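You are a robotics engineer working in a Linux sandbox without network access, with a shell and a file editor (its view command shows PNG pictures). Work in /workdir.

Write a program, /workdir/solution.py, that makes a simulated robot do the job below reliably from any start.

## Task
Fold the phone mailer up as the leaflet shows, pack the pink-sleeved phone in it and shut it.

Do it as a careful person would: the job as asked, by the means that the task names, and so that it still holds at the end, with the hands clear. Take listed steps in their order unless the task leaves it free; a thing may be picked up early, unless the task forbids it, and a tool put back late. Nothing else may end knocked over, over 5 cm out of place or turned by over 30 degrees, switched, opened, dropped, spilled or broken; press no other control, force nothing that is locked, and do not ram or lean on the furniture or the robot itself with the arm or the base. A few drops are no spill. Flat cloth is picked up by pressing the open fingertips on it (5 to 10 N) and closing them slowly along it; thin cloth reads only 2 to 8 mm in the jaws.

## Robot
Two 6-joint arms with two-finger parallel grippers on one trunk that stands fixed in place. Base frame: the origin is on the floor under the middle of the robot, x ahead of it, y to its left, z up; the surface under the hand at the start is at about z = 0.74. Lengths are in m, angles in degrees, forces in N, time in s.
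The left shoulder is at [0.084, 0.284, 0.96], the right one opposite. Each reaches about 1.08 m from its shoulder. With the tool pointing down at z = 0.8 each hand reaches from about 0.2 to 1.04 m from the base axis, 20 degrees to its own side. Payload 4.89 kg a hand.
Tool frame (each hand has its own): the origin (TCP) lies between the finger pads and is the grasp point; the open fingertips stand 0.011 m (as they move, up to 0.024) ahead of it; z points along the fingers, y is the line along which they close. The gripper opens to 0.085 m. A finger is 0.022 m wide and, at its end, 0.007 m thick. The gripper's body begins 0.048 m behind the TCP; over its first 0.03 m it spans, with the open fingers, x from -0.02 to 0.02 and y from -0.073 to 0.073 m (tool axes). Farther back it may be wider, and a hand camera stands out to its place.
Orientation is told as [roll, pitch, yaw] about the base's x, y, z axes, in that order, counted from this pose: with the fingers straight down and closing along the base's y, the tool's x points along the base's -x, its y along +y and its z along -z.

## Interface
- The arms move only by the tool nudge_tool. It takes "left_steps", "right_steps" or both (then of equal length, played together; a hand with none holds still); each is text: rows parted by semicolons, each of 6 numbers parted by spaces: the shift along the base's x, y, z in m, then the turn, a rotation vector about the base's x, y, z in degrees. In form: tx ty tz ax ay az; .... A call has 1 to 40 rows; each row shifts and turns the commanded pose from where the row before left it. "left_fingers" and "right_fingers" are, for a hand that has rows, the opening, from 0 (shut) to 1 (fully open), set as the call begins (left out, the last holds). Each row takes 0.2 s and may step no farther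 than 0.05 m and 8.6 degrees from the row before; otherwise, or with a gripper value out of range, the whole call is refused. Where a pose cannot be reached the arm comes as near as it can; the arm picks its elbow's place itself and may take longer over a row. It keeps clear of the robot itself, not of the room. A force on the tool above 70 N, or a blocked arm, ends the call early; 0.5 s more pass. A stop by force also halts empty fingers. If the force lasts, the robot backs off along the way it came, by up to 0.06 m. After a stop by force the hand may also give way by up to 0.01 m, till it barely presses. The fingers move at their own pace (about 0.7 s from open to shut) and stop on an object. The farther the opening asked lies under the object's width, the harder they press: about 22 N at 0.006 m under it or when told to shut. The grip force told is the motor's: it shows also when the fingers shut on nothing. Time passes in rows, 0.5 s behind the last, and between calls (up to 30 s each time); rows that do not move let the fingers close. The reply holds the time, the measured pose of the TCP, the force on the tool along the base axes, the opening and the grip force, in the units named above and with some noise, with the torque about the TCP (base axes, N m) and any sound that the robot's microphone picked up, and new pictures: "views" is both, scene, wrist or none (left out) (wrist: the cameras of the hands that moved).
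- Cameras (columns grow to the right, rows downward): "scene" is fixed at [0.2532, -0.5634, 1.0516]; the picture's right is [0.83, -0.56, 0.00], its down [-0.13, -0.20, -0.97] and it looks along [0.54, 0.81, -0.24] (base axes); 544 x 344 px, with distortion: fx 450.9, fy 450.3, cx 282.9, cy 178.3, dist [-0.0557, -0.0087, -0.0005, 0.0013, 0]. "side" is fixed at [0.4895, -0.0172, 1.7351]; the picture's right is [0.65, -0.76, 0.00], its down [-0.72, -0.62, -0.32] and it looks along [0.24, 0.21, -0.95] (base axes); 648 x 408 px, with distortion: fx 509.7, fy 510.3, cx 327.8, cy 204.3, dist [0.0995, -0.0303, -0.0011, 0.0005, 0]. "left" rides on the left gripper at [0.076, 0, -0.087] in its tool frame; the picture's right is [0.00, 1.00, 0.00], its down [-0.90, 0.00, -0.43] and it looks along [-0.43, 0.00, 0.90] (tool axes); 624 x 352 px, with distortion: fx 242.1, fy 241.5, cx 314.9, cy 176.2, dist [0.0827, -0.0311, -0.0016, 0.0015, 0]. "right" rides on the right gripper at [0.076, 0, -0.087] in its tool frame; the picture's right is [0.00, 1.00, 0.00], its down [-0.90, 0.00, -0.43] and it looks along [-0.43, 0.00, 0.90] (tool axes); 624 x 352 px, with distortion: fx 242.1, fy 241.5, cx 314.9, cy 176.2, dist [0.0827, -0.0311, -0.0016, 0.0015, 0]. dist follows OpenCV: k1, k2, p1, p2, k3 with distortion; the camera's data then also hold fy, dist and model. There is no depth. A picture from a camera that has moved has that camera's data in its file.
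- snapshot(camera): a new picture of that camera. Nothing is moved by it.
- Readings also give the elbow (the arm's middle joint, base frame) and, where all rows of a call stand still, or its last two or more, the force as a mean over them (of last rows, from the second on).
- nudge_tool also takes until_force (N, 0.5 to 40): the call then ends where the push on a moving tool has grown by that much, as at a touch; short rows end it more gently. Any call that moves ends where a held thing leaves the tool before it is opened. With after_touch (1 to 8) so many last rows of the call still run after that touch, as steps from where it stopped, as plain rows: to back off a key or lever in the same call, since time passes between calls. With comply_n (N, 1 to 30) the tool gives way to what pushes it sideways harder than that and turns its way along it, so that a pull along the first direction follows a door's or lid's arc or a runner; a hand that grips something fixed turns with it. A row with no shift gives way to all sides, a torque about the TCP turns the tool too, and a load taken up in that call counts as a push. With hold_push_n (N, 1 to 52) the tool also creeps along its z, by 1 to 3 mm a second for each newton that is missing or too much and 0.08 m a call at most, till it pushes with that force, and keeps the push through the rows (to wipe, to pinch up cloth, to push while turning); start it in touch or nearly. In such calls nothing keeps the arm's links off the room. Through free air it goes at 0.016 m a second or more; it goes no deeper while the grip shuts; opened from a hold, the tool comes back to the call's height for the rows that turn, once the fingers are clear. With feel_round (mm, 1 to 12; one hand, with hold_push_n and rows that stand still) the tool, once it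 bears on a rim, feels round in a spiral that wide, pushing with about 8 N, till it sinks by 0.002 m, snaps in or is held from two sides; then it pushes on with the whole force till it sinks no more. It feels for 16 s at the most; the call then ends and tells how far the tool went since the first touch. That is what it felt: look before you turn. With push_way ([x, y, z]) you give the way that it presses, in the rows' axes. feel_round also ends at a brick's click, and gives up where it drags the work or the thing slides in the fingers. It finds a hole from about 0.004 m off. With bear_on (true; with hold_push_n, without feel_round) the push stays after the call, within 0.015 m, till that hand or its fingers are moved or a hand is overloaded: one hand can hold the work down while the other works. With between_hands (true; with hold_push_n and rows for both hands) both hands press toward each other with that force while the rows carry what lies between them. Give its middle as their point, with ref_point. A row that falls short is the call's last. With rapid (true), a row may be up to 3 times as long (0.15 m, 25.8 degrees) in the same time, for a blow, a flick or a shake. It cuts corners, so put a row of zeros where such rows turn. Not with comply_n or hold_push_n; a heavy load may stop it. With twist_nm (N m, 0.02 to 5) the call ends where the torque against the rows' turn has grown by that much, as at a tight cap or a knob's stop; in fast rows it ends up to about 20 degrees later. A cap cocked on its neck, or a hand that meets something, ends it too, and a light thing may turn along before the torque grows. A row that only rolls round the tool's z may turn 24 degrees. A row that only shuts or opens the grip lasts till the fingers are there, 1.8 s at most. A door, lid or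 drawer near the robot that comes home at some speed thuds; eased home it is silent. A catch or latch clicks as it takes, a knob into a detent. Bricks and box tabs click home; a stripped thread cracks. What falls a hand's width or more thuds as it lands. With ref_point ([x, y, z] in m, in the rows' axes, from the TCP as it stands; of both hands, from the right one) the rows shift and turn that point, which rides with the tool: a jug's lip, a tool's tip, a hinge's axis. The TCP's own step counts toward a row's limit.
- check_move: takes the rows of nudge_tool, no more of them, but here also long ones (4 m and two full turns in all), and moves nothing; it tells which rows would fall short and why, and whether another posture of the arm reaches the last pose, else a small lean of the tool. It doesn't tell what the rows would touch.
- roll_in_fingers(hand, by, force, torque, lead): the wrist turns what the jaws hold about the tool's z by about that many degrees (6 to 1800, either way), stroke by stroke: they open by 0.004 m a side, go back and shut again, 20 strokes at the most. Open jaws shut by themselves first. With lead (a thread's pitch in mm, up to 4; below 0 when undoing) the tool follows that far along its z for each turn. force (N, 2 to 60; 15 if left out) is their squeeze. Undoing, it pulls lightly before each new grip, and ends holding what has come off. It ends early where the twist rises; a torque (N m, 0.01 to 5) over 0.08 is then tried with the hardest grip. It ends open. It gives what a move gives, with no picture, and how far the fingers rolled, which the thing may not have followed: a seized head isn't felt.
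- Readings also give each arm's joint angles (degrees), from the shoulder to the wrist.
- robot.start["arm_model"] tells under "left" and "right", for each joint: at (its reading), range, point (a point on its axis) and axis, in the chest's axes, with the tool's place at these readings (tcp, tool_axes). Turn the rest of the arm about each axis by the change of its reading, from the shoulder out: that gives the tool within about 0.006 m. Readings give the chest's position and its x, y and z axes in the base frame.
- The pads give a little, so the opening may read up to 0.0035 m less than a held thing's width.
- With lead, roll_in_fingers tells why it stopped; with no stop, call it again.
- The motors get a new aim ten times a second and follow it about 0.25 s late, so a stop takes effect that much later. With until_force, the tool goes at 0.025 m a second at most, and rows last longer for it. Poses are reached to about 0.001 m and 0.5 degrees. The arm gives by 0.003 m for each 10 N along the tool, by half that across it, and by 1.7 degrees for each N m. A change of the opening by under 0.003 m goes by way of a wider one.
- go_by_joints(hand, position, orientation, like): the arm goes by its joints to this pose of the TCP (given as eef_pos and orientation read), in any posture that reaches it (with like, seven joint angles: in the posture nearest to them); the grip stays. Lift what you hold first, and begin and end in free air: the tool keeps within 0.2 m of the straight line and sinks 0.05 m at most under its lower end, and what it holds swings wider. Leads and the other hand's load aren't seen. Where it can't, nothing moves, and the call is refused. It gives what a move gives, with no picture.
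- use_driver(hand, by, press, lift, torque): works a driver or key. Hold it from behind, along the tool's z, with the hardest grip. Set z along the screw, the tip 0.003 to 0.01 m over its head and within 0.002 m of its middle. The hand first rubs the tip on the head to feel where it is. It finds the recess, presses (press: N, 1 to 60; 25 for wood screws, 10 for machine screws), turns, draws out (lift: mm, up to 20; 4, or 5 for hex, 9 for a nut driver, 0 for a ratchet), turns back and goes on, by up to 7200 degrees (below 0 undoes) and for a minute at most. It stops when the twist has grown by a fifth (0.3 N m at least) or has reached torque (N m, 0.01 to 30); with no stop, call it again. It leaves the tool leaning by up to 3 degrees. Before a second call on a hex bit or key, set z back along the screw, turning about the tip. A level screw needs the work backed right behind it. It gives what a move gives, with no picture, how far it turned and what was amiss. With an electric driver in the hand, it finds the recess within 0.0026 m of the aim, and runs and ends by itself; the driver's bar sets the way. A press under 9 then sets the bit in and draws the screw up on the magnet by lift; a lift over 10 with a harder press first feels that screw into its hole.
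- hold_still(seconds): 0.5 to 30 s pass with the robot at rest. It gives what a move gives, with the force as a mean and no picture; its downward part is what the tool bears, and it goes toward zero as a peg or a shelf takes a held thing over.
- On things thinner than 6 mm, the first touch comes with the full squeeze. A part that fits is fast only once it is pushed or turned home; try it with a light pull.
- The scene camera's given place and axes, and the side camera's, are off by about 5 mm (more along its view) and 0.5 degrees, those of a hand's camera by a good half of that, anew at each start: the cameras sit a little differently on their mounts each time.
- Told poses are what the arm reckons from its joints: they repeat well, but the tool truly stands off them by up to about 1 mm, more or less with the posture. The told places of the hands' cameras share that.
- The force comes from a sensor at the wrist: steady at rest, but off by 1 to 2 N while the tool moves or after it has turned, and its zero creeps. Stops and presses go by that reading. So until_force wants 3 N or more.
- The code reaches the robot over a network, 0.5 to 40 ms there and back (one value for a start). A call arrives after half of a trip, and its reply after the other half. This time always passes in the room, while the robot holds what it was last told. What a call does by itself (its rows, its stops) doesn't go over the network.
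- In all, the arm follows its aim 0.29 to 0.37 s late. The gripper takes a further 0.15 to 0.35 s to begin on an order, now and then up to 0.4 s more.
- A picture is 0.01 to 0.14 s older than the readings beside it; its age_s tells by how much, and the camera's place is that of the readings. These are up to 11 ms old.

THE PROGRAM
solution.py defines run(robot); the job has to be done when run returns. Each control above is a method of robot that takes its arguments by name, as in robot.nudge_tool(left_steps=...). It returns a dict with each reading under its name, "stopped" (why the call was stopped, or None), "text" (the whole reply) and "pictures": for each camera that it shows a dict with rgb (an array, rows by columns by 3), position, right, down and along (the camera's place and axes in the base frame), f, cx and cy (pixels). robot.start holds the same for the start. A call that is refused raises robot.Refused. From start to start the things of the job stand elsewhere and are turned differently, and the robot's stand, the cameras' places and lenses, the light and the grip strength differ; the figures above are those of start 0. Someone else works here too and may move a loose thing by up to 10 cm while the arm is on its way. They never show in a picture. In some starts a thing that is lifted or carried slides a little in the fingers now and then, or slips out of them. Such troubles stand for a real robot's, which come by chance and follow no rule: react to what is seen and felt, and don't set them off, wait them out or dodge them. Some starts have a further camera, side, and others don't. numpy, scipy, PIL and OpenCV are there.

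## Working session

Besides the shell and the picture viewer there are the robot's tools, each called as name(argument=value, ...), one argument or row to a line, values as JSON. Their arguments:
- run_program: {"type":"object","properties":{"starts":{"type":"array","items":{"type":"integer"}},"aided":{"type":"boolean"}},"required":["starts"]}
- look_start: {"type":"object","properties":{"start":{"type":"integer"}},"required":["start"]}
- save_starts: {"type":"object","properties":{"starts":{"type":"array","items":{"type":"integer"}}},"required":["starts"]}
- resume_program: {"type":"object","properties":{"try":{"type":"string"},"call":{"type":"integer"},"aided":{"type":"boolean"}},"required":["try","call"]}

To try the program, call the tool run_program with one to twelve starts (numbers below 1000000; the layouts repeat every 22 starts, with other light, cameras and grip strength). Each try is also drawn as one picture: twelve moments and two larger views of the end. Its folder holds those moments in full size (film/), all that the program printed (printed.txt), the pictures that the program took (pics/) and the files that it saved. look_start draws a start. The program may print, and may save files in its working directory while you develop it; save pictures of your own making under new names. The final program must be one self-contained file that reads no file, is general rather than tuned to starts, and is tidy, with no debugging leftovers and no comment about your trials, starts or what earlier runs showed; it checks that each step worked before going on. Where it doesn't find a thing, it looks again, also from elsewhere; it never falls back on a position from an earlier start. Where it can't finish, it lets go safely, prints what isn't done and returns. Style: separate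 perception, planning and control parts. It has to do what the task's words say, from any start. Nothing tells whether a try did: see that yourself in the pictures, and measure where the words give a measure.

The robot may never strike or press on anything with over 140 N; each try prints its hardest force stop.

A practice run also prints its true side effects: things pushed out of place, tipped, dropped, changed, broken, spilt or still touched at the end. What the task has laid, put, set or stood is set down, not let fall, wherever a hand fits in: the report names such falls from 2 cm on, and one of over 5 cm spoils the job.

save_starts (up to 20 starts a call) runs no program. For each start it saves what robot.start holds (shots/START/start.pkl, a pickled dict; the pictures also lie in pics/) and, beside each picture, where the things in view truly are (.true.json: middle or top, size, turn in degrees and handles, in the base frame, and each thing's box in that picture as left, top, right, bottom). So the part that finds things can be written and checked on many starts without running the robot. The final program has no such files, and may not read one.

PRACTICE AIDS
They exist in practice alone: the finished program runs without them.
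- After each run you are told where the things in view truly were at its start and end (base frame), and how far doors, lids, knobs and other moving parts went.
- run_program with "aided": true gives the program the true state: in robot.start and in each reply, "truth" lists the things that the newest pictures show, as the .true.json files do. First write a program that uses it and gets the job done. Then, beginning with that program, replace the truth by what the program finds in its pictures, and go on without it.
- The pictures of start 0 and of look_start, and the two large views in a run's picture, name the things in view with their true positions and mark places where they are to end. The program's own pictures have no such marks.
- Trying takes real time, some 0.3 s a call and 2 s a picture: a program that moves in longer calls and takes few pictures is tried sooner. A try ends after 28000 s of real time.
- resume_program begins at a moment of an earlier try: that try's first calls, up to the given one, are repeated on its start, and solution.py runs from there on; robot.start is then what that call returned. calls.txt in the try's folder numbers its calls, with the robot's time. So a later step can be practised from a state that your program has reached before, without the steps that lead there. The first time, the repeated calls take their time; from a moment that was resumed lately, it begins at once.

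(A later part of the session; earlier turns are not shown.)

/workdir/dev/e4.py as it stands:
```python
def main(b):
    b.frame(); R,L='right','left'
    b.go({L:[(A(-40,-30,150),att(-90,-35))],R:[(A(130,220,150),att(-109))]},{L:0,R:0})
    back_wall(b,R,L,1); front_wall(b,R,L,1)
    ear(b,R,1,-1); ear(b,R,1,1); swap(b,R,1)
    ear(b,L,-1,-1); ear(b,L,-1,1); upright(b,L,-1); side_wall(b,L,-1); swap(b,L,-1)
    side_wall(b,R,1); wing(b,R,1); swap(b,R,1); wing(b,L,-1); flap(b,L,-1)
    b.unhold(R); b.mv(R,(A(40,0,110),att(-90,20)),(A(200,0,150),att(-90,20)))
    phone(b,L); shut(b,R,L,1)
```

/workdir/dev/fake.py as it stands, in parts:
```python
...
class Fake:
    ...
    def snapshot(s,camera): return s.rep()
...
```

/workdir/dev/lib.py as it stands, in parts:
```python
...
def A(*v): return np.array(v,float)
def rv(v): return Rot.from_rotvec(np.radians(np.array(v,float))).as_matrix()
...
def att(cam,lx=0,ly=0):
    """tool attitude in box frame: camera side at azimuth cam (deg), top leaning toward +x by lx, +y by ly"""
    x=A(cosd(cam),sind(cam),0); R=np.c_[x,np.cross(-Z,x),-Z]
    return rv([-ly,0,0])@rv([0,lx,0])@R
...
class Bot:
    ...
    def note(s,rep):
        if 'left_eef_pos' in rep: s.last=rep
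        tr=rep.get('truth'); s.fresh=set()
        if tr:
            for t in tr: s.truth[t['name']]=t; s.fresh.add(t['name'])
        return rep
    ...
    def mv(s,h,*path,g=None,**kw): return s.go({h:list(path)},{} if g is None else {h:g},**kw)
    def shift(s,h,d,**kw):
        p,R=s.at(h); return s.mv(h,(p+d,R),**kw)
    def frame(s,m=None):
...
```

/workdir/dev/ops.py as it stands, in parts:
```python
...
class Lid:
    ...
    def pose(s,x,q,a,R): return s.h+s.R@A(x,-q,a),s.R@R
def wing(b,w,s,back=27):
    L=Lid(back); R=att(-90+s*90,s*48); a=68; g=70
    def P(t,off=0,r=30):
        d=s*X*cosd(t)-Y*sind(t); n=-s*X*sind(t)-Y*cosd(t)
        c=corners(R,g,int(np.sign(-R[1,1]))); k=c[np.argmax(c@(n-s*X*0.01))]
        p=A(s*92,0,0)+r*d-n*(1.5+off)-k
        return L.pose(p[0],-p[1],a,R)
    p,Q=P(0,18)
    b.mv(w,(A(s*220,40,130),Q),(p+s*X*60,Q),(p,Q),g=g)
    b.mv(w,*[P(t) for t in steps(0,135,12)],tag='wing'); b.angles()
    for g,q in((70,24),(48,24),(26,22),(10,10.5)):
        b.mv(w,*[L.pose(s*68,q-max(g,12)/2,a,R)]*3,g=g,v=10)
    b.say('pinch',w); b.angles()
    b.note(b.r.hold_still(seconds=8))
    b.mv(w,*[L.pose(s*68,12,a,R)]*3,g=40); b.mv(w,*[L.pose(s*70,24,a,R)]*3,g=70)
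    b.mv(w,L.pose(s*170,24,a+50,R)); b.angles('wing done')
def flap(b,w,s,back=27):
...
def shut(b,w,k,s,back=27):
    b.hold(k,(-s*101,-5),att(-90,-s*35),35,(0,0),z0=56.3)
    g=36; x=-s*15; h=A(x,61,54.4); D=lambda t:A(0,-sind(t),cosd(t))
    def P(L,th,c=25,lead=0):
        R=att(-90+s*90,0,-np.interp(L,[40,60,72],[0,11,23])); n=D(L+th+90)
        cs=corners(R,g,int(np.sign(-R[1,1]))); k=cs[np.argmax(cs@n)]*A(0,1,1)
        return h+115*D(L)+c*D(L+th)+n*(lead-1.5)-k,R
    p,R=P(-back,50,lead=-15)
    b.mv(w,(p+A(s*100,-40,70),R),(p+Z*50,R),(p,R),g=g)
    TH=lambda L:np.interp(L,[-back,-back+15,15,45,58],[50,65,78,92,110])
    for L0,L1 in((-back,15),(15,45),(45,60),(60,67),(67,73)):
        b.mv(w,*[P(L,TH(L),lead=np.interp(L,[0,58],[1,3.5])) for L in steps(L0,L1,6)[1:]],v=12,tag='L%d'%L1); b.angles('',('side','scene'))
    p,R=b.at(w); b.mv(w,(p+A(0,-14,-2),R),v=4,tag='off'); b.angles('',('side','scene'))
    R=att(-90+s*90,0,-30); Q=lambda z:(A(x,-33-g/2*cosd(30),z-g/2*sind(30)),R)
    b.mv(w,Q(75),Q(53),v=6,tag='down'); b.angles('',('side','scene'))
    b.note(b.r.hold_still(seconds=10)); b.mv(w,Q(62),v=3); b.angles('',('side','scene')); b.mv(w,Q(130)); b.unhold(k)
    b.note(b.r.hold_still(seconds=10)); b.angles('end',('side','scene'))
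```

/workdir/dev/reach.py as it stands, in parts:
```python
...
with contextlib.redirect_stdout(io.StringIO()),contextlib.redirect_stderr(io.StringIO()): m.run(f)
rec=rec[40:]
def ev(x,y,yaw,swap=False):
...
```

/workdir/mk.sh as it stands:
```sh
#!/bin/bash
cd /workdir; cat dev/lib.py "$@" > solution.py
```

```bash
cd /workdir; python3 - <<'E'
s=open('dev/ops.py').read()
s=s.replace("R=att(-90+s*90,0,-np.interp(L,[40,60,72],[0,11,23]))","R=att(-90+s*90,0,-np.interp(L,[-10,30,45,60,72],[18,0,0,11,23]))")
s=s.replace("b.mv(w,(p+A(s*100,-40,70),R),(p+Z*50,R),(p,R),g=g)","b.mv(w,(p+A(s*100,-90,60),R),(p+A(0,-30,50),R),(p,R),g=g)")
s=s.replace("def wing(b,w,s,back=27):\n    L=Lid(back);","def wing(b,w,s,back=27):\n    L=Lid(back); M=Lid(15)\n   ")
s=s.replace("return L.pose(p[0],-p[1],a,R)","return Lid(np.interp(t,[0,60],[back,15])).pose(p[0],-p[1],a,R)")
s=s.replace("*[L.pose(s*68","*[M.pose(s*68").replace("*[L.pose(s*70","*[M.pose(s*70").replace("L.pose(s*170,24,a+50,R)","M.pose(s*150,24,a+40,R)")
s=s.replace("(p+s*X*60,Q),(p,Q),g=g)","(p+s*X*45,Q),(p,Q),g=g)")
s=s.replace("b.mv(w,(A(s*220,40,130),Q),","b.mv(w,(A(s*190,40,130),Q),")
s+='''def drag(b,w,x,y,yaw):
    for i in range(3):
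        b.note(b.r.snapshot(camera='side')); b.frame(); m=b.truth['phone mailer']
        d=b.Rb.T@(A(x,y,.74)-b.ob)*1000; a=(yaw-m['yaw']+180)%360-180; print('off',d,a)
        if np.linalg.norm(d)<5 and abs(a)<1.5: break
        R=att(-90-a/2); b.mv(w,(A(0,0,60),R),(A(0,0,8),R),g=85); b.mv(w,(A(0,0,2),R),v=3)
        turns=np.ceil(max(0,abs(a)*5-np.linalg.norm(d))/150)
        path=[(d*t+25*A(np.sin(2*np.pi*turns*t),0,0)+25*A(0,np.cos(2*np.pi*turns*t)-1,0)+Z*2,rv(Z*a*t)@R) for t in np.linspace(0,1,int(4+10*turns))[1:]]
        b.mv(w,path[0][:0] or (A(0,0,-1),R),v=3,tag='press')
        b.mv(w,*[(p-Z*3.5,Q) for p,Q in path],v=15,tag='dragged'); b.shift(w,Z*150)
'''
open('dev/ops.py','w').write(s)
s=open('dev/e4.py').read()
s=s.replace("b.frame(); R,L='right','left'\n","R,L='right','left'\n    drag(b,R,.675,0,-90)\n")
open('dev/e4.py','w').write(s)
E
./mk.sh dev/ops.py dev/e4.py; sed -i 's/^rec=rec\[40:\]/rec=[r for r in rec if r[1]!="drag"][60:]/' dev/reach.py; python3 dev/reach.py .675,0,-90; python3 dev/fake.py 9 2>&1 | grep -v reach | cut -c1-150
```

```text
(0.675, 0, -90, False) 
WARN call 110 ['main:346', 'side_wall:225', 'side_roll:257', 'side_close:262', 'mv:89'] {'hands': 5}
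WARN call 154 ['main:347', 'side_wall:225', 'side_roll:257', 'side_close:262', 'mv:89'] {'hands': 5}
WARN call 199 ['main:349', 'phone:309', 'mv:89'] {'left q6': -173}
WARN call 200 ['main:349', 'phone:309', 'mv:89'] {'left q6': -173}
WARN call 201 ['main:349', 'phone:309', 'mv:89'] {'left q6': -173}
WARN call 202 ['main:349', 'phone:309', 'mv:89'] {'left q6': -173}
WARN call 203 ['main:349', 'phone:310', 'mv:89'] {'left q6': -173}
9 calls 224 t 500 {'hands': np.float64(5.038), 'arms': np.float64(57.617), 'd': np.float64(0.839)}
```

```bash
cd /workdir && ls . dev runs | head -100 && cat dev/lib.py
```

```text
.:
dev
mk.sh
pics
runs
shots
solution.py
start0
tmp

dev:
e1.py
e2.py
e3.py
e4.py
e5.py
e6.py
e7.py
fake.py
lib.py
ops.py
reach.py
rect.py

runs:
003_start9
004_start9
005_start9
006_start9
007_start9
008_start9
009_start9
010_start9
011_start9
012_start9
013_start9
014_start9
015_start9
016_start9
017_start9
018_start9
019_start1
020_start1
021_start1
022_start1
023_start1
024_start1
025_start1
026_start1
027_start1
028_start1
029_start1
030_start1
031_start1
032_start1
033_start1
import numpy as np, cv2, json, time
from scipy.spatial.transform import Rotation as Rot
np.set_printoptions(precision=1, suppress=True, linewidth=200)
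R0=np.diag([-1.,1,-1])
X,Y,Z=np.eye(3)
def A(*v): return np.array(v,float)
def rv(v): return Rot.from_rotvec(np.radians(np.array(v,float))).as_matrix()
def unit(v): v=np.array(v,float); return v/np.linalg.norm(v)
def sind(a): return np.sin(np.radians(a))
def cosd(a): return np.cos(np.radians(a))
def fmt(v): return ' '.join('%.1f'%x for x in v)
def att(cam,lx=0,ly=0):
    """tool attitude in box frame: camera side at azimuth cam (deg), top leaning toward +x by lx, +y by ly"""
    x=A(cosd(cam),sind(cam),0); R=np.c_[x,np.cross(-Z,x),-Z]
    return rv([-ly,0,0])@rv([0,lx,0])@R
def ahead(g):
    "tip ahead of TCP for opening g (mm)"
    return 24+np.sqrt(57.5**2-(g/2-5.7)**2)-57.2
def corners(R,g=0,side=0):
    "fingertip corners relative to tip centre; side=+-1 only that finger (tool y sign)"
    ys=[-(g/2+7),g/2+7] if side==0 else [side*g/2,side*(g/2+7)]
    return np.array([R@A(a,b,0) for a in(-11,11) for b in ys])
def sup(R,n,g=0,side=0): return (corners(R,g,side)@n).max()
class Stop(Exception): pass
class Bot:
    """box frame, mm. pose = (tip centre, R)"""
    def __init__(s,robot):
        s.r=robot; s.last=robot.start; s.cmd={}; s.truth={}; s.g={}
        for h in('left','right'):
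            s.cmd[h]=s.raw(h); s.g[h]=max(0,s.last[h+'_opening']*1000)
            f=np.array(s.last[h+'_ft_force'])
            if np.linalg.norm(f)>8: s.cmd[h]=(s.cmd[h][0]-f*0.38e-3,s.cmd[h][1])
        s.note(robot.start)
    def note(s,rep):
        if 'left_eef_pos' in rep: s.last=rep
        tr=rep.get('truth'); s.fresh=set()
        if tr:
            for t in tr: s.truth[t['name']]=t; s.fresh.add(t['name'])
        return rep
    def raw(s,h):
        return np.array(s.last[h+'_eef_pos'],float), Rot.from_euler('xyz',s.last[h+'_orientation'],degrees=True).as_matrix()@R0
    def F(s,h): return s.Rb.T@np.array(s.last[h+'_ft_force'])
    def world(s,h,pose):
        p,R=pose; R=s.Rb@R
        return s.ob+s.Rb@np.array(p,float)/1000-R[:,2]*ahead(s.g[h])/1000,R
    def local(s,h,pose,g=None):
        p,R=pose
        return s.Rb.T@(p+R[:,2]*ahead(s.g[h] if g is None else g)/1000-s.ob)*1000, s.Rb.T@R
    def at(s,h): return s.local(h,s.cmd[h])
    def meas(s,h): return s.local(h,s.raw(h),max(0,s.last[h+'_opening']*1000))
    def rows(s,start,path,v,w):
        p,R=start; out=[]
        for q,Q in path:
            d=q-p; r=np.degrees(Rot.from_matrix(Q@R.T).as_rotvec())
            n=int(max(1,np.ceil(np.linalg.norm(d)*1000/v-1e-6),np.ceil(np.linalg.norm(r)/w-1e-6)))
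            out+=[np.r_[d/n,r/n]]*n; p,R=q,Q
        return out
    def go(s,paths,g={},v=40,w=8.0,tag=None,**kw):
        s.g.update(g)
        paths={h:[s.world(h,q) for q in p] for h,p in paths.items()}
        rows={h:s.rows(s.cmd[h],p,v,w) for h,p in paths.items()}
        n=max(len(r) for r in rows.values())
        for h in rows: rows[h]+= [np.zeros(6)]*(n-len(rows[h]))
        for i in range(0,n,40):
            a={h+'_steps':';'.join(' '.join('%.5f'%x for x in r) for r in rows[h][i:i+40]) for h in rows}
            if i==0:
                for h,f in g.items(): a[h+'_fingers']=min(1,f/85)
            rep=s.note(s.r.nudge_tool(**a,**kw))
            extra=[l for l in rep['text'].split('\n') if not l.startswith(('time_s','left_','right_','chest','left joints','right joints'))]
            extra=[l[:160] for l in extra if 'changed by as much' not in l and 'stops so far' not in l]
            if extra: print('   !!',extra)
            if rep['stopped'] and 'passed its limit' in rep['stopped']: raise Stop()
            if rep['stopped']: break
        for h in paths:
            s.cmd[h]=paths[h][-1]
        if rep['stopped'] and 'left the tool' in rep['stopped']:
            want={h:[s.at(h)] for h in s.cmd}
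            for h in s.cmd: s.cmd[h]=s.raw(h)
            return s.go(want,v=v,w=w,tag=tag)
        if rep['stopped']:
            for h in s.cmd: s.cmd[h]=s.raw(h)
        for h in paths:
            if not rep['stopped'] and np.linalg.norm(s.raw(h)[0]-s.cmd[h][0])>0.012+0.0007*np.linalg.norm(s.F(h)):
                print('SHORT',tag,h,s.meas(h)[0],s.at(h)[0]); raise Stop()
        if tag: s.say(tag,*list(paths)[-1:])
        return rep
    def say(s,tag,*hs):
        print(f"[{tag}] t={s.last['time_s']:.0f}",*[f"{h[0].upper()} {fmt(s.meas(h)[0])} F {fmt(s.F(h))}"+(' o %.1f'%(s.last[h+'_opening']*1000) if s.last[h+'_opening']>0.002 else '') for h in hs or('left','right')])
    def mv(s,h,*path,g=None,**kw): return s.go({h:list(path)},{} if g is None else {h:g},**kw)
    def shift(s,h,d,**kw):
        p,R=s.at(h); return s.mv(h,(p+d,R),**kw)
    def frame(s,m=None):
        m=m or s.truth['phone mailer']; s.Rb=rv([0,0,m['yaw']]); s.ob=A(m['centre'][0],m['centre'][1],0.740)
        L={'front wall':(0,-59),'back wall':(0,59),'left outer wall':(-103,0),'right outer wall':(103,0)}
        if all(abs(t.get('now',0))<2 for n,t in s.truth.items() if 'outer' in n or 'top' in n):
            L.update({'left wall top':(-156.3,0),'right wall top':(156.3,0),'left inner wall':(-163,0),'right inner wall':(163,0)})
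        P=[(L[n[13:]],t['pivot'][:2]) for n,t in s.truth.items() if n[13:] in L and n in s.fresh]+[((0,0),m['centre'][:2])]
        a=np.array([complex(*p[0]) for p in P])/1000; c=np.array([complex(*p[1]) for p in P])
        r=((c-c.mean())*np.conj(a-a.mean())).sum(); r=r+2e-2*np.exp(1j*np.radians(m['yaw'])); r/=abs(r); o=c.mean()-r*a.mean()
        s.Rb=rv([0,0,np.degrees(np.angle(r))]); s.ob=A(o.real,o.imag,0.740)
    def angles(s,tag='',cams=('side',)):
        fr=set()
        for c in cams:
            s.note(s.r.snapshot(camera=c)); fr|=s.fresh
        m=s.truth['phone mailer']
        ab=lambda n:''.join(w[0] for w in n[13:].split()).upper()
        old=s.__dict__.setdefault('old',{}); ch=[]
        for n in sorted(fr):
            if 'now' in s.truth[n] and abs(s.truth[n]['now']-old.get(n,0))>1: old[n]=s.truth[n]['now']; ch.append('%s=%.0f'%(ab(n),old[n]))
        bx=(*(s.Rb.T@(np.array(m['centre'])-s.ob)*1000).round(),m['yaw'],m['tilt'])
        print('  <%s>'%tag,*(['box',*bx] if bx!=old.get('bx') else []),*ch); old['bx']=bx
    def press(s,h,want,tag=None,n=3):
        "servo the resting force on the tool to want (box frame), given zero f0"
        for i in range(n):
            e=want-(s.F(h)-s.f0[h])
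            if np.abs(e).max()<2: break
            s.shift(h,-e*0.36,v=4)
        if tag: s.say(tag,h)
    def hold(s,h,xy,R,N=22,lat=(0,0),z0=3):
        z=z0+sup(R,-Z)
        s.mv(h,(A(*xy,z+60),R),(A(*xy,z+4),R),g=0)
        s.f0=getattr(s,'f0',{}); s.f0[h]=s.F(h)
        s.mv(h,(A(*xy,z-5),R),v=3)
        s.press(h,A(*lat,N),'hold')
    def unhold(s,h):
        p,R=s.meas(h); s.mv(h,(p,s.at(h)[1]),(p+Z*25,s.at(h)[1]),v=8)

def run(robot):
    b=Bot(robot)
    if 'phone mailer' not in b.truth or robot.start['time_s']>0: b.note(robot.snapshot(camera='side'))
    try: main(b)
    except Stop: print('stopped early')
```

```bash
cd /workdir && cat dev/ops.py && cat dev/e4.py && cat mk.sh
```

```text
def steps(a,b,d): return np.linspace(a,b,int(np.ceil(abs(b-a)/d))+1)
class Hinge:
    def __init__(s,p,out): s.p=np.array(p,float); s.o=unit(out); s.ax=np.cross(s.o,Z)
    def rad(s,t): return s.o*cosd(t)+Z*sind(t)
    def tan(s,t): return -s.o*sind(t)+Z*cosd(t)
    def at(s,t,r,a=0,off=-1.5): return s.p+r*s.rad(t)+off*s.tan(t)+a*s.ax
def face(C,R,push,ov,g=0,side=0):
    "tip centre so that the finger's face toward `push` passes C, ov from the tip"
    cs=corners(R,g,side); k=cs@push; c=cs[k>k.max()-3].mean(0)
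    return C+R[:,2]*ov-c-push*(k.max()-c@push),R
def onto(C,R,push): return C-push*sup(R,push),R
def align(a,b):
    c=np.cross(a,b); n=np.linalg.norm(c)
    return np.eye(3) if n<1e-9 else Rot.from_rotvec(c/n*np.arctan2(n,a@b)).as_matrix()
def edge_lift(b,h,H,r,a,n,R,N,top,tag=''):
    def P(t,s,dz=0):
        T=rv(H.ax*t); e=np.cross(Z,n); Q=align(e,T@e)
        return face(H.at(t,r,a)-s*(T@n)+(T@Z)*0.3+Z*dz,Q@R,-Q@n,0)
    b.mv(h,P(0,-8,40),P(0,-6,0),g=0); f0=b.F(h); sq=N*0.3
    for i in range(4):
        b.mv(h,P(0,sq),v=5); f=(b.F(h)-f0)@n
        if abs(f-N)<1.5: break
        sq+=np.clip((N-f)*0.42,-3,3)
    b.say(tag+' sq %.1f'%sq,h)
    b.mv(h,*[P(t,sq) for t in steps(0,top,min(10,800/r))[1:]],tag=tag+' up'); b.angles()
    f=np.linalg.norm(b.F(h)-f0)
    b.mv(h,P(top,-6),v=10)
    if f<3 and not hasattr(b.r,'worst'): print('lost edge'); raise Stop()
def crease(b,w,H,a,R,t0,top,wait):
    Q=lambda t:onto(H.at(t,np.interp(t,[100,170],[34,40]),a,-1),R,H.tan(t))
    t=top+6; b.mv(w,*[Q(x) for x in steps(t0,t,10)])
    for i in range(4):
        p,M=b.meas(w); c=corners(M)+p-H.p; u=c@H.o; z=c[:,2]
        th=np.degrees(np.arctan2(z,u)+np.arcsin(1.5/np.hypot(u,z))).max()-3
        if th>top-1.5 or t>top+24: break
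        t+=min(10,(top-th)*1.4); b.mv(w,Q(t),w=4)
    b.say('crease %.0f %.0f'%(t,th),w); b.angles()
    b.note(b.r.hold_still(seconds=wait))
    b.mv(w,*[Q(x) for x in steps(t,75,12)[1:]])
def back_wall(b,w,k,s,top=151):
    H=Hinge((0,59,1.5),Y); n=unit((s*15,43,0)); a=s*113; r=101.7
    b.hold(k,(0,-30),att(-90,-s*35,-20),30,(-2*s,-8))
    R=att(-90-s*19)
    edge_lift(b,w,Hinge((0,112,1.5),Y),r,a,n,R,12,38,tag='lid'); b.angles()
    R=att(-90-s*19,s*25)
    P=lambda al,be,sq:face(H.at(al,53,a,0)+(r-sq)*H.rad(al+be)-1.5*H.tan(al+be),R,-n,15)
    b.mv(w,(P(0,11,-12)[0]+Z*40,R),P(0,11,-8),v=25); b.mv(w,P(0,11,2),tag='lid2')
    R2=att(-90,s*30,15)
    b.mv(w,*[P(t,np.interp(t,[0,12],[11,21]),2) for t in steps(0,68,5)[1:]],tag='lid85'); b.angles()
    Q=lambda t,r,a:face(H.at(t,r,a,1),R2,H.tan(t),0)
    b.mv(w,Q(108,125,s*100),Q(102,42,s*55),v=15,tag='down'); b.angles()
    crease(b,w,H,s*50,R2,102,top,25); p,_=b.at(w)
    b.mv(w,(p+A(s*60,40,0),R2),(A(s*210,130,70),att(-90,s*30))); b.angles('back done')
def front_wall(b,w,k,s,top=149):
    H=Hinge((0,-59,1.5),-Y); a=-s*35; r=53
    b.unhold(k); b.hold(k,(s*5,14),att(-90,-s*35),30,(0,8))
    R=att(-90)
    b.mv(w,(A(s*210,-140,90),R))
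    edge_lift(b,w,H,r,a,-Y,R,15,48,tag='front'); b.angles()
    R=att(-90,0,-15); n=-R[:,0]
    P=lambda t,sq:face(H.at(t,r,a)-sq*H.rad(t),R,n,9)
    b.mv(w,(P(18,-10)[0]+Z*20,R),(P(18,0)[0]-Y*8,R),v=20)
    path=[P(t,np.interp(t,[20,40,60],[3,3,0])) for t in steps(18,70,10)]
    def Q(t):
        R=att(-90,s*np.interp(t,[80,110],[0,25]),-15)
        return face(H.at(t,43,a,1),R,H.tan(t),0)
    b.mv(w,*path,*[Q(t) for t in steps(80,110,10)])
    crease(b,w,H,a,Q(110)[1],115,top,25); p,R=b.at(w)
    b.mv(w,(p+A(0,-20,10),R)); b.angles('front done')
def ear(b,w,s,e,phi=89,top=166):
    "e=-1 front, +1 back"
    up=A(0,e*cosd(phi),sind(phi)); m=A(0,-e*sind(phi),cosd(phi)); H=A(s*100,e*59,0)
    def P(t,off=0):
        R=att(-90,s*np.interp(t,[80,130],[48,35]),-e*np.interp(t,[100,150],[0,18]))
        d=s*X*cosd(t)+m*sind(t); n=-s*X*sind(t)+m*cosd(t)
        c=corners(R); k=c[np.argmax(c@n)]; r=np.interp(t,[0,90,140],[42,35,40])
        q=H+r*d-n*(sup(R,n)+1+off)-d*(k@d)*np.interp(t,[90,140],[0,1])
        q[2]=sup(R,-Z)+np.interp(t,[30,90],[12,6.5])
        return q,R
    p,R=P(-48,8)
    b.mv(w,(p+A(s*70,e*30,60),R),(p+A(0,e*15,0),R),(p,R))
    b.mv(w,*[P(t) for t in steps(-48,top,12)],tag='ear'); b.angles()
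    b.note(b.r.hold_still(seconds=10))
    b.mv(w,*[P(t) for t in steps(top,75,15)[1:]]); b.shift(w,A(s*50,0,70)); b.angles('ear done')
def upright(b,w,s):
    for e in(1,-1):
        R=att(-90+s*90,0,-8*(e>0)); P=lambda y,z:(A(s*96,e*y,z),R)
        b.mv(w,P(34,80),P(34,60)); b.mv(w,P(33,54),P(26,48.5),v=3,tag='top'); b.angles(); b.mv(w,P(26,80)); b.angles()
def side_wall(b,w,s):
    H=Hinge((s*103,0,1.5),s*X); R=att(-90+s*90); n=s*X
    b.mv(w,(A(s*240,0,70),R))
    edge_lift(b,w,Hinge((s*159,0,1.5),n),54,0,n,R,12,56,tag='side'); b.angles()
    side_raise(b,w,s); side_ridge(b,w,s); side_roll(b,w,s)
def chain(s,R,g=0):
    H=Hinge((s*103,0,1.5),s*X); n=s*X; sd=int(np.sign(R[:,1]@(-n))) if g else 0
    def P(al,b1,b2,d=37,sq=0,lead=0):
        ga=al+b1+b2
        T=H.p+53.3*H.rad(al)+6.7*H.rad(al+b1)
        if ga<80: return face(T+(50-sq)*H.rad(ga)-1.5*H.tan(ga),R,-n,13,g,sd)
        C=T+d*H.rad(ga); cs=corners(R,g,sd); t=H.tan(ga); c=cs.mean(0)
        return C-c-t*(((cs-c)@t).max()+1.5-lead),R
    return P
def side_raise(b,w,s):
    R=att(-90+s*90); P=chain(s,R)
    p,R=P(0,0,17)
    b.mv(w,(p+A(s*15,0,30),R),(p+s*10*X,R),v=25)
    b.mv(w,P(0,0,17,sq=2),v=6,tag='touch')
    b.mv(w,*[P(al,*np.interp(al,[0,20],[0,1])*A(11,17)+A(0,17),sq=2) for al in steps(0,40,7)[1:]],tag='side 40'); b.angles()
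    b.mv(w,*[P(al,11,30,37,lead=1) for al in steps(40,90,7)[1:]],tag='side up'); b.angles()
    b.mv(w,(A(s*150,0,92),R),(A(s*195,0,80),R),(A(s*195,0,64),R),v=20); b.angles('free')
def side_ridge(b,w,s):
    def E(x,z,lean=0):
        R=att(-90+s*90,s*lean); return A(s*x,0,z)+R[:,0]*11,R
    b.mv(w,E(185,64,25)); b.mv(w,E(104,64,25),v=12,tag='E'); b.angles()
    for x,z,l in((96,62,15),(90,56,0),(88,47,0)):
        b.mv(w,E(x,z,l),v=4,tag='E%d'%z); b.angles('',(w,'side'))
    b.note(b.r.hold_still(seconds=8))
    b.mv(w,E(90,60),E(110,90),E(140,115),v=15); b.angles('released',(w,'side'))
def side_roll(b,w,s):
    def O(x,z,l,g):
        return A(s*(x-g/2*cosd(l)),0,z+g/2*sind(l)),att(-90,s*l)
    b.mv(w,O(200,75,48,55),O(195,40,48,55),g=55)
    for x,z in((150,39),(125,35),(105,28)):
        b.mv(w,O(x,z,48,55),v=8,tag='in%d'%x); b.angles('',(w,'side'))
    side_close(b,w,s)
def side_close(b,w,s):
    def O(x,z,l,g):
        return A(s*(x-g/2*cosd(l)),0,z+g/2*sind(l)),att(-90,s*l)
    for l,g,z in((30,48,28),(15,40,28),(0,35,22),(0,35,6),(0,22,6),(0,14,6),(0,8,6)):
        b.mv(w,*[O(104.8,z,l,max(g,9.7))]*2,g=g,v=6,w=6)
    b.say('pinch',w); V=O(104.8,6,0,9.7)
    b.mv(w,*[V]*3,g=13); b.mv(w,*[V]*3,g=24); b.shift(w,Z*80); b.angles('locked',(w,))
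    seat(b,w,s)
def seat(b,w,s):
    R=att(-90+s*90); P=lambda z:(A(s*98,0,z),R)
    b.mv(w,P(85),P(62),g=0); rep=b.mv(w,P(47),v=3,tag='seat'); b.angles('',(w,'side'))
    b.note(b.r.hold_still(seconds=10)); b.mv(w,P(62),v=6); b.mv(w,P(110)); b.angles('seated',(w,'side'))
def swap(b,w,s,x=20,lean=20):
    "w (working on side s so far) takes over the hold; returns the new worker"
    k='left' if w=='right' else 'right'
    b.unhold(k); b.go({k:[(A(-s*30,0,110),b.at(k)[1]),(A(-s*200,0,130),att(-90,-s*35))],w:[(A(s*110,-10,130),att(-90,s*lean))]},{k:0,w:0})
    b.hold(w,(s*x,0),att(-90,s*lean),30,(6*s,0)); return k
class Lid:
    def __init__(s,back):
        s.R=rv([-back,0,0]); s.h=A(0,61,54.4)
    def pose(s,x,q,a,R): return s.h+s.R@A(x,-q,a),s.R@R
def wing(b,w,s,back=27):
    L=Lid(back); M=Lid(15)
    R=att(-90+s*90,s*48); a=68; g=70
    def P(t,off=0,r=30):
        d=s*X*cosd(t)-Y*sind(t); n=-s*X*sind(t)-Y*cosd(t)
        c=corners(R,g,int(np.sign(-R[1,1]))); k=c[np.argmax(c@(n-s*X*0.01))]
        p=A(s*92,0,0)+r*d-n*(1.5+off)-k
        return Lid(np.interp(t,[0,60],[back,15])).pose(p[0],-p[1],a,R)
    p,Q=P(0,18)
    b.mv(w,(A(s*190,40,130),Q),(p+s*X*45,Q),(p,Q),g=g)
    b.mv(w,*[P(t) for t in steps(0,135,12)],tag='wing'); b.angles()
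    for g,q in((70,24),(48,24),(26,22),(10,10.5)):
        b.mv(w,*[M.pose(s*68,q-max(g,12)/2,a,R)]*3,g=g,v=10)
    b.say('pinch',w); b.angles()
    b.note(b.r.hold_still(seconds=8))
    b.mv(w,*[M.pose(s*68,12,a,R)]*3,g=40); b.mv(w,*[M.pose(s*70,24,a,R)]*3,g=70)
    b.mv(w,M.pose(s*150,24,a+40,R)); b.angles('wing done')
def flap(b,w,s,back=27):
    def P(Lb,psi,c=10):
        C=Lid(Lb).pose(s*45,0,115,np.eye(3))[0]; R=att(-90+s*90,0,-psi)
        return C-R[:,2]*c,R
    p,R=P(back+5,0)
    b.mv(w,(p+A(s*100,0,70),R),(p+Z*70,R),g=70); b.mv(w,(p,R),v=20); b.mv(w,*[(p,R)]*4,g=0,tag='flap grip'); b.angles()
    b.mv(w,*[P(back+5+t*(50-back),45*t) for t in steps(0,1,.15)[1:]],w=5,tag='twist'); b.angles()
    b.mv(w,*[P(back+t*(55-back),22+23*t) for t in steps(1,0,.25)[1:]],w=5)
    b.mv(w,*[P(back,22)]*3,g=40); b.mv(w,P(back,22,70)); b.angles('flap done')
def phone(b,w):
    t=b.truth['pink-sleeved phone']; p=b.Rb.T@(np.array(t['centre'])-b.ob)*1000
    yaw=t['yaw']+90-np.degrees(np.arctan2(b.Rb[1,0],b.Rb[0,0])); cam=(yaw+90)%180+90; R=att(cam)
    P=lambda z:(A(p[0],p[1],z),R)
    b.mv(w,P(130),g=85); b.mv(w,P(40)); b.mv(w,P(8),v=10); b.mv(w,*[P(8)]*4,g=50,tag='grip')
    b.mv(w,P(100),v=20,tag='lift'); R=att(180)
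    b.mv(w,(A(-150,-25,100),R),(A(0,-15,100),R),v=25); b.mv(w,(A(0,-3,60),R),(A(0,-3,16),R),v=15)
    b.mv(w,(A(0,-3,10.3),R),v=2,tag='set'); b.mv(w,*[(A(0,-3,10.3),R)]*4,g=65); b.mv(w,(A(0,-10,80),R),(A(-60,-30,150),R),v=20); b.angles('packed')
def shut(b,w,k,s,back=27):
    b.hold(k,(-s*101,-5),att(-90,-s*35),35,(0,0),z0=56.3)
    g=36; x=-s*15; h=A(x,61,54.4); D=lambda t:A(0,-sind(t),cosd(t))
    def P(L,th,c=25,lead=0):
        R=att(-90+s*90,0,-np.interp(L,[-10,30,45,60,72],[18,0,0,11,23])); n=D(L+th+90)
        cs=corners(R,g,int(np.sign(-R[1,1]))); k=cs[np.argmax(cs@n)]*A(0,1,1)
        return h+115*D(L)+c*D(L+th)+n*(lead-1.5)-k,R
    p,R=P(-back,50,lead=-15)
    b.mv(w,(p+A(s*100,-90,60),R),(p+A(0,-30,50),R),(p,R),g=g)
    TH=lambda L:np.interp(L,[-back,-back+15,15,45,58],[50,65,78,92,110])
    for L0,L1 in((-back,15),(15,45),(45,60),(60,67),(67,73)):
        b.mv(w,*[P(L,TH(L),lead=np.interp(L,[0,58],[1,3.5])) for L in steps(L0,L1,6)[1:]],v=12,tag='L%d'%L1); b.angles('',('side','scene'))
    p,R=b.at(w); b.mv(w,(p+A(0,-14,-2),R),v=4,tag='off'); b.angles('',('side','scene'))
    R=att(-90+s*90,0,-30); Q=lambda z:(A(x,-33-g/2*cosd(30),z-g/2*sind(30)),R)
    b.mv(w,Q(75),Q(53),v=6,tag='down'); b.angles('',('side','scene'))
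    b.note(b.r.hold_still(seconds=10)); b.mv(w,Q(62),v=3); b.angles('',('side','scene')); b.mv(w,Q(130)); b.unhold(k)
    b.note(b.r.hold_still(seconds=10)); b.angles('end',('side','scene'))
def drag(b,w,x,y,yaw):
    for i in range(3):
        b.note(b.r.snapshot(camera='side')); b.frame(); m=b.truth['phone mailer']
        d=b.Rb.T@(A(x,y,.74)-b.ob)*1000; a=(yaw-m['yaw']+180)%360-180; print('off',d,a)
        if np.linalg.norm(d)<5 and abs(a)<1.5: break
        R=att(-90-a/2); b.mv(w,(A(0,0,60),R),(A(0,0,8),R),g=85); b.mv(w,(A(0,0,2),R),v=3)
        turns=np.ceil(max(0,abs(a)*5-np.linalg.norm(d))/150)
        path=[(d*t+25*A(np.sin(2*np.pi*turns*t),0,0)+25*A(0,np.cos(2*np.pi*turns*t)-1,0)+Z*2,rv(Z*a*t)@R) for t in np.linspace(0,1,int(4+10*turns))[1:]]
        b.mv(w,path[0][:0] or (A(0,0,-1),R),v=3,tag='press')
        b.mv(w,*[(p-Z*3.5,Q) for p,Q in path],v=15,tag='dragged'); b.shift(w,Z*150)
def main(b):
    R,L='right','left'
    drag(b,R,.675,0,-90)
    b.go({L:[(A(-40,-30,150),att(-90,-35))],R:[(A(130,220,150),att(-109))]},{L:0,R:0})
    back_wall(b,R,L,1); front_wall(b,R,L,1)
    ear(b,R,1,-1); ear(b,R,1,1); swap(b,R,1)
    ear(b,L,-1,-1); ear(b,L,-1,1); upright(b,L,-1); side_wall(b,L,-1); swap(b,L,-1)
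    side_wall(b,R,1); wing(b,R,1); swap(b,R,1); wing(b,L,-1); flap(b,L,-1)
    b.unhold(R); b.mv(R,(A(40,0,110),att(-90,20)),(A(200,0,150),att(-90,20)))
    phone(b,L); shut(b,R,L,1)
#!/bin/bash
cd /workdir; cat dev/lib.py "$@" > solution.py
```

run_program(
  starts=[9],
  aided=true,
)

```text
start 9: the program ran to its end; ended at 427 s after 257 calls; force stops 1, the hardest at 70 N; side effects: post mailer is still touched; post mailer lid is still touched; picture: runs/034_start9/film.png
truly, at the start (base frame, m): phone mailer middle [0.719, 0.025, 0.741], turned -92.0 degrees; pink-sleeved phone middle [0.719, 0.349, 0.75], turned 103.0 degrees; phone mailer inside top [0.723, 0.025, 0.743], turned -92.0 degrees; phone mailer right front ear middle [0.63, -0.097, 0.741], turned to -0.0 degrees (shut 90.0, open 0.0); phone mailer front wall middle [0.634, 0.029, 0.741], turned to 0.0 degrees (shut 90.0, open 0.0); phone mailer right outer wall middle [0.714, -0.105, 0.741], turned to -0.0 degrees (shut 90.0, open 0.0); phone mailer right wall top middle [0.712, -0.134, 0.741], turned to 0.0 degrees (shut 90.0, open 0.0); phone mailer right inner wall middle [0.711, -0.164, 0.741], turned to 0.0 degrees (shut 90.0, open 0.0); phone mailer right back ear middle [0.798, -0.104, 0.741], turned to 0.0 degrees (shut 90.0, open 0.0); phone mailer left front ear middle [0.64, 0.155, 0.741], turned to -0.0 degrees (shut 90.0, open 0.0); phone mailer left inner wall middle [0.727, 0.214, 0.741], turned to 0.0 degrees (shut 90.0, open 0.0); phone mailer back wall middle [0.805, 0.022, 0.741], turned to -0.0 degrees (shut 90.0, open 0.0); phone mailer left wall top middle [0.726, 0.185, 0.741], turned to 0.0 degrees (shut 90.0, open 0.0); phone mailer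 left outer wall middle [0.725, 0.155, 0.741], turned to -0.0 degrees (shut 90.0, open 0.0); phone mailer right lid wing middle [0.885, -0.093, 0.741], turned to 0.0 degrees (shut 90.0, open 0.0); phone mailer left back ear middle [0.809, 0.147, 0.741], turned to 0.0 degrees (shut 90.0, open 0.0)
truly, at the end (base frame, m): phone mailer middle [0.669, 0.006, 0.741], turned -103.0 degrees; pink-sleeved phone middle [0.719, 0.349, 0.75], turned 103.0 degrees; phone mailer inside top [0.673, 0.006, 0.743], turned -103.0 degrees; phone mailer front wall middle [0.612, 0.02, 0.768], turned to 91.2 degrees (shut 90.0, open 0.0); phone mailer back wall middle [0.726, -0.007, 0.768], turned to 91.5 degrees (shut 90.0, open 0.0); phone mailer right lid wing middle [0.688, -0.112, 0.852], turned to 6.9 degrees (shut 90.0, open 0.0); phone mailer left inner wall middle [0.691, 0.1, 0.769], turned to 91.2 degrees (shut 90.0, open 0.0); phone mailer left outer wall middle [0.693, 0.107, 0.768], turned to 89.5 degrees (shut 90.0, open 0.0); phone mailer left wall top middle [0.692, 0.104, 0.795], turned to 88.0 degrees (shut 90.0, open 0.0); phone mailer left back ear middle [0.724, 0.097, 0.766], turned to 89.5 degrees (shut 90.0, open 0.0); phone mailer lid middle [0.716, -0.005, 0.851], turned to 7.9 degrees (shut 90.0, open 0.0); phone mailer tuck flap middle [0.703, -0.002, 0.93], turned to -0.0 degrees (shut 90.0, open 0.0); phone mailer right inner wall middle [0.647, -0.087, 0.769], turned to 90.9 degrees (shut 90.0, open 0.0); phone mailer right wall top middle [0.646, -0.091, 0.795], turned to 88.3 degrees (shut 90.0, open 0.0); phone mailer left lid wing middle [0.741, 0.104, 0.853], turned to 0.1 degrees (shut 90.0, open 0.0); phone mailer right outer wall middle [0.645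, -0.094, 0.768], turned to 89.5 degrees (shut 90.0, open 0.0)
truly, parts that move: phone mailer right front ear turns from 90 (shut) to 0 (open) degrees: -0 at the start, -65.1 to 163.7 on the way, 90 at the end; phone mailer front wall turns from 90 (shut) to 0 (open) degrees: 0 at the start, 0 to 156.6 on the way, 91.2 at the end; phone mailer right outer wall turns from 90 (shut) to 0 (open) degrees: -0 at the start, -0.1 to 91.6 on the way, 89.5 at the end; phone mailer right wall top turns from 90 (shut) to 0 (open) degrees: 0 at the start, 0 to 96.2 on the way, 88.3 at the end; phone mailer right inner wall turns from 90 (shut) to 0 (open) degrees: 0 at the start, 0 to 109 on the way, 90.9 at the end; phone mailer right back ear turns from 90 (shut) to 0 (open) degrees: 0 at the start, -52.3 to 166.8 on the way, 89.6 at the end; phone mailer left front ear turns from 90 (shut) to 0 (open) degrees: -0 at the start, -65.1 to 162.9 on the way, 89.5 at the end; phone mailer left inner wall turns from 90 (shut) to 0 (open) degrees: 0 at the start, 0 to 103.2 on the way, 91.2 at the end
-0.7 58.9 F -20.6 -7.7 30.6
  <> LBE=105 LFE=116 LWT=57
  <released> box 4.0 -2.0 1.0 -91.0 0 LBE=96 LFE=97 LOW=52 LWT=37
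[in150] t=272 L -130.9 -1.1 59.7 F 0.5 -1.4 -1.0 o 55.7
  <> LOW=60 LWT=40
[in125] t=274 L -106.1 -1.3 55.6 F 0.3 -1.2 -1.2 o 55.7
  <> LIW=24 LOW=75 LWT=46
[in105] t=275 L -86.0 -1.0 48.4 F -0.3 -1.1 -0.9 o 55.7
  <> LOW=89 LWT=47
   !! ['stopped in row 3 (left hand): the held thing left the tool; the commanded pose is now the measured one']
[pinch] t=288 L -99.6 0.1 6.7 F 0.3 2.1 1.0 o 9.5
  <locked> box 1.0 -1.0 1.0 -91.0 0 LBE=90 LFE=90 LIW=101 LWT=78
   !! ['heard: click, click']
[seat] t=297 L -96.3 -0.0 55.7 F -1.3 -4.3 20.3
  <> LIW=92 LWT=88
  <seated> box -0.0 -1.0 1.0 -91.0 0
[hold] t=321 L -19.5 0.3 2.8 F -6.0 -0.6 28.2
[side sq 3.6] t=328 R 226.0 0.6 0.4 F 15.6 -2.7 6.9
[side up] t=329 R 201.6 0.8 43.7 F 8.0 -2.9 10.3
  <> box 1.0 -1.0 1.0 -91.0 0 RIW=52 RWT=8
  <> RIW=42 ROW=6
[touch] t=333 R 222.3 0.3 -0.1 F 7.1 -2.3 4.6
[side 40] t=334 R 163.4 0.5 75.2 F 1.8 -1.4 2.2
  <> RIW=43 ROW=37 RWT=10
[side up] t=337 R 83.8 0.9 93.6 F 1.5 -0.3 2.3
  <> RIW=37 ROW=91 RWT=8
  <free> RIW=23 ROW=43 RWT=1
[E] t=342 R 113.8 1.0 58.4 F 2.9 -0.5 3.1
  <> box 1.0 0.0 1.0 -91.0 0 ROW=91
[E62] t=344 R 110.6 1.1 58.9 F 14.4 -3.3 4.1
  <> FW=91 RBE=108 RFE=122 RWT=23
[E56] t=345 R 100.8 2.4 58.8 F 5.2 -0.5 10.4
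  <> RBE=106 RFE=117 RIW=27 RWT=64
[E47] t=346 R 99.6 2.2 56.1 F 7.7 -4.3 24.7
  <> RIW=14 RWT=84
  <released> RBE=100 RIW=21 ROW=52 RWT=49
[in150] t=362 R 130.7 0.8 57.7 F 0.9 0.4 0.5 o 54.9
  <> RFE=98 RIW=22 ROW=58
[in125] t=364 R 105.9 1.2 53.6 F 0.6 0.2 0.8 o 54.9
  <> RIW=24 ROW=72 RWT=55
[in105] t=365 R 86.9 1.4 47.2 F 2.4 -0.7 1.7 o 55.2
  <> ROW=88 RWT=53
   !! ['stopped in row 4 (right hand): the held thing left the tool; the commanded pose is now the measured one']
   !! ['stopped in row 3 (right hand): the held thing left the tool; the commanded pose is now the measured one']
[pinch] t=379 R 101.1 -0.5 7.7 F 3.0 0.1 4.8 o 10.9
  <locked> box 1.0 0.0 1.0 -90.0 0 RBE=90 RFE=90 RIW=101 ROW=90 RWT=78
   !! ['heard: click, click']
[seat] t=389 R 96.7 -0.3 55.7 F 0.3 -3.9 20.7
  <> RIW=91 RWT=88
  <seated>
[wing] t=409 R 83.1 91.5 120.8 F 9.3 2.4 8.3 o 73.6
  <> BW=90 L=5 RLW=14
[pinch] t=415 R 70.0 74.1 127.8 F 8.8 -1.2 15.6 o 11.2
  <> L=3 RLW=11
   !! ['stopped in row 2 (left hand): the force on the tool passed its limit at 70 N (the readings are from after the stop); the commanded pose is now the measured one']
stopped early
```

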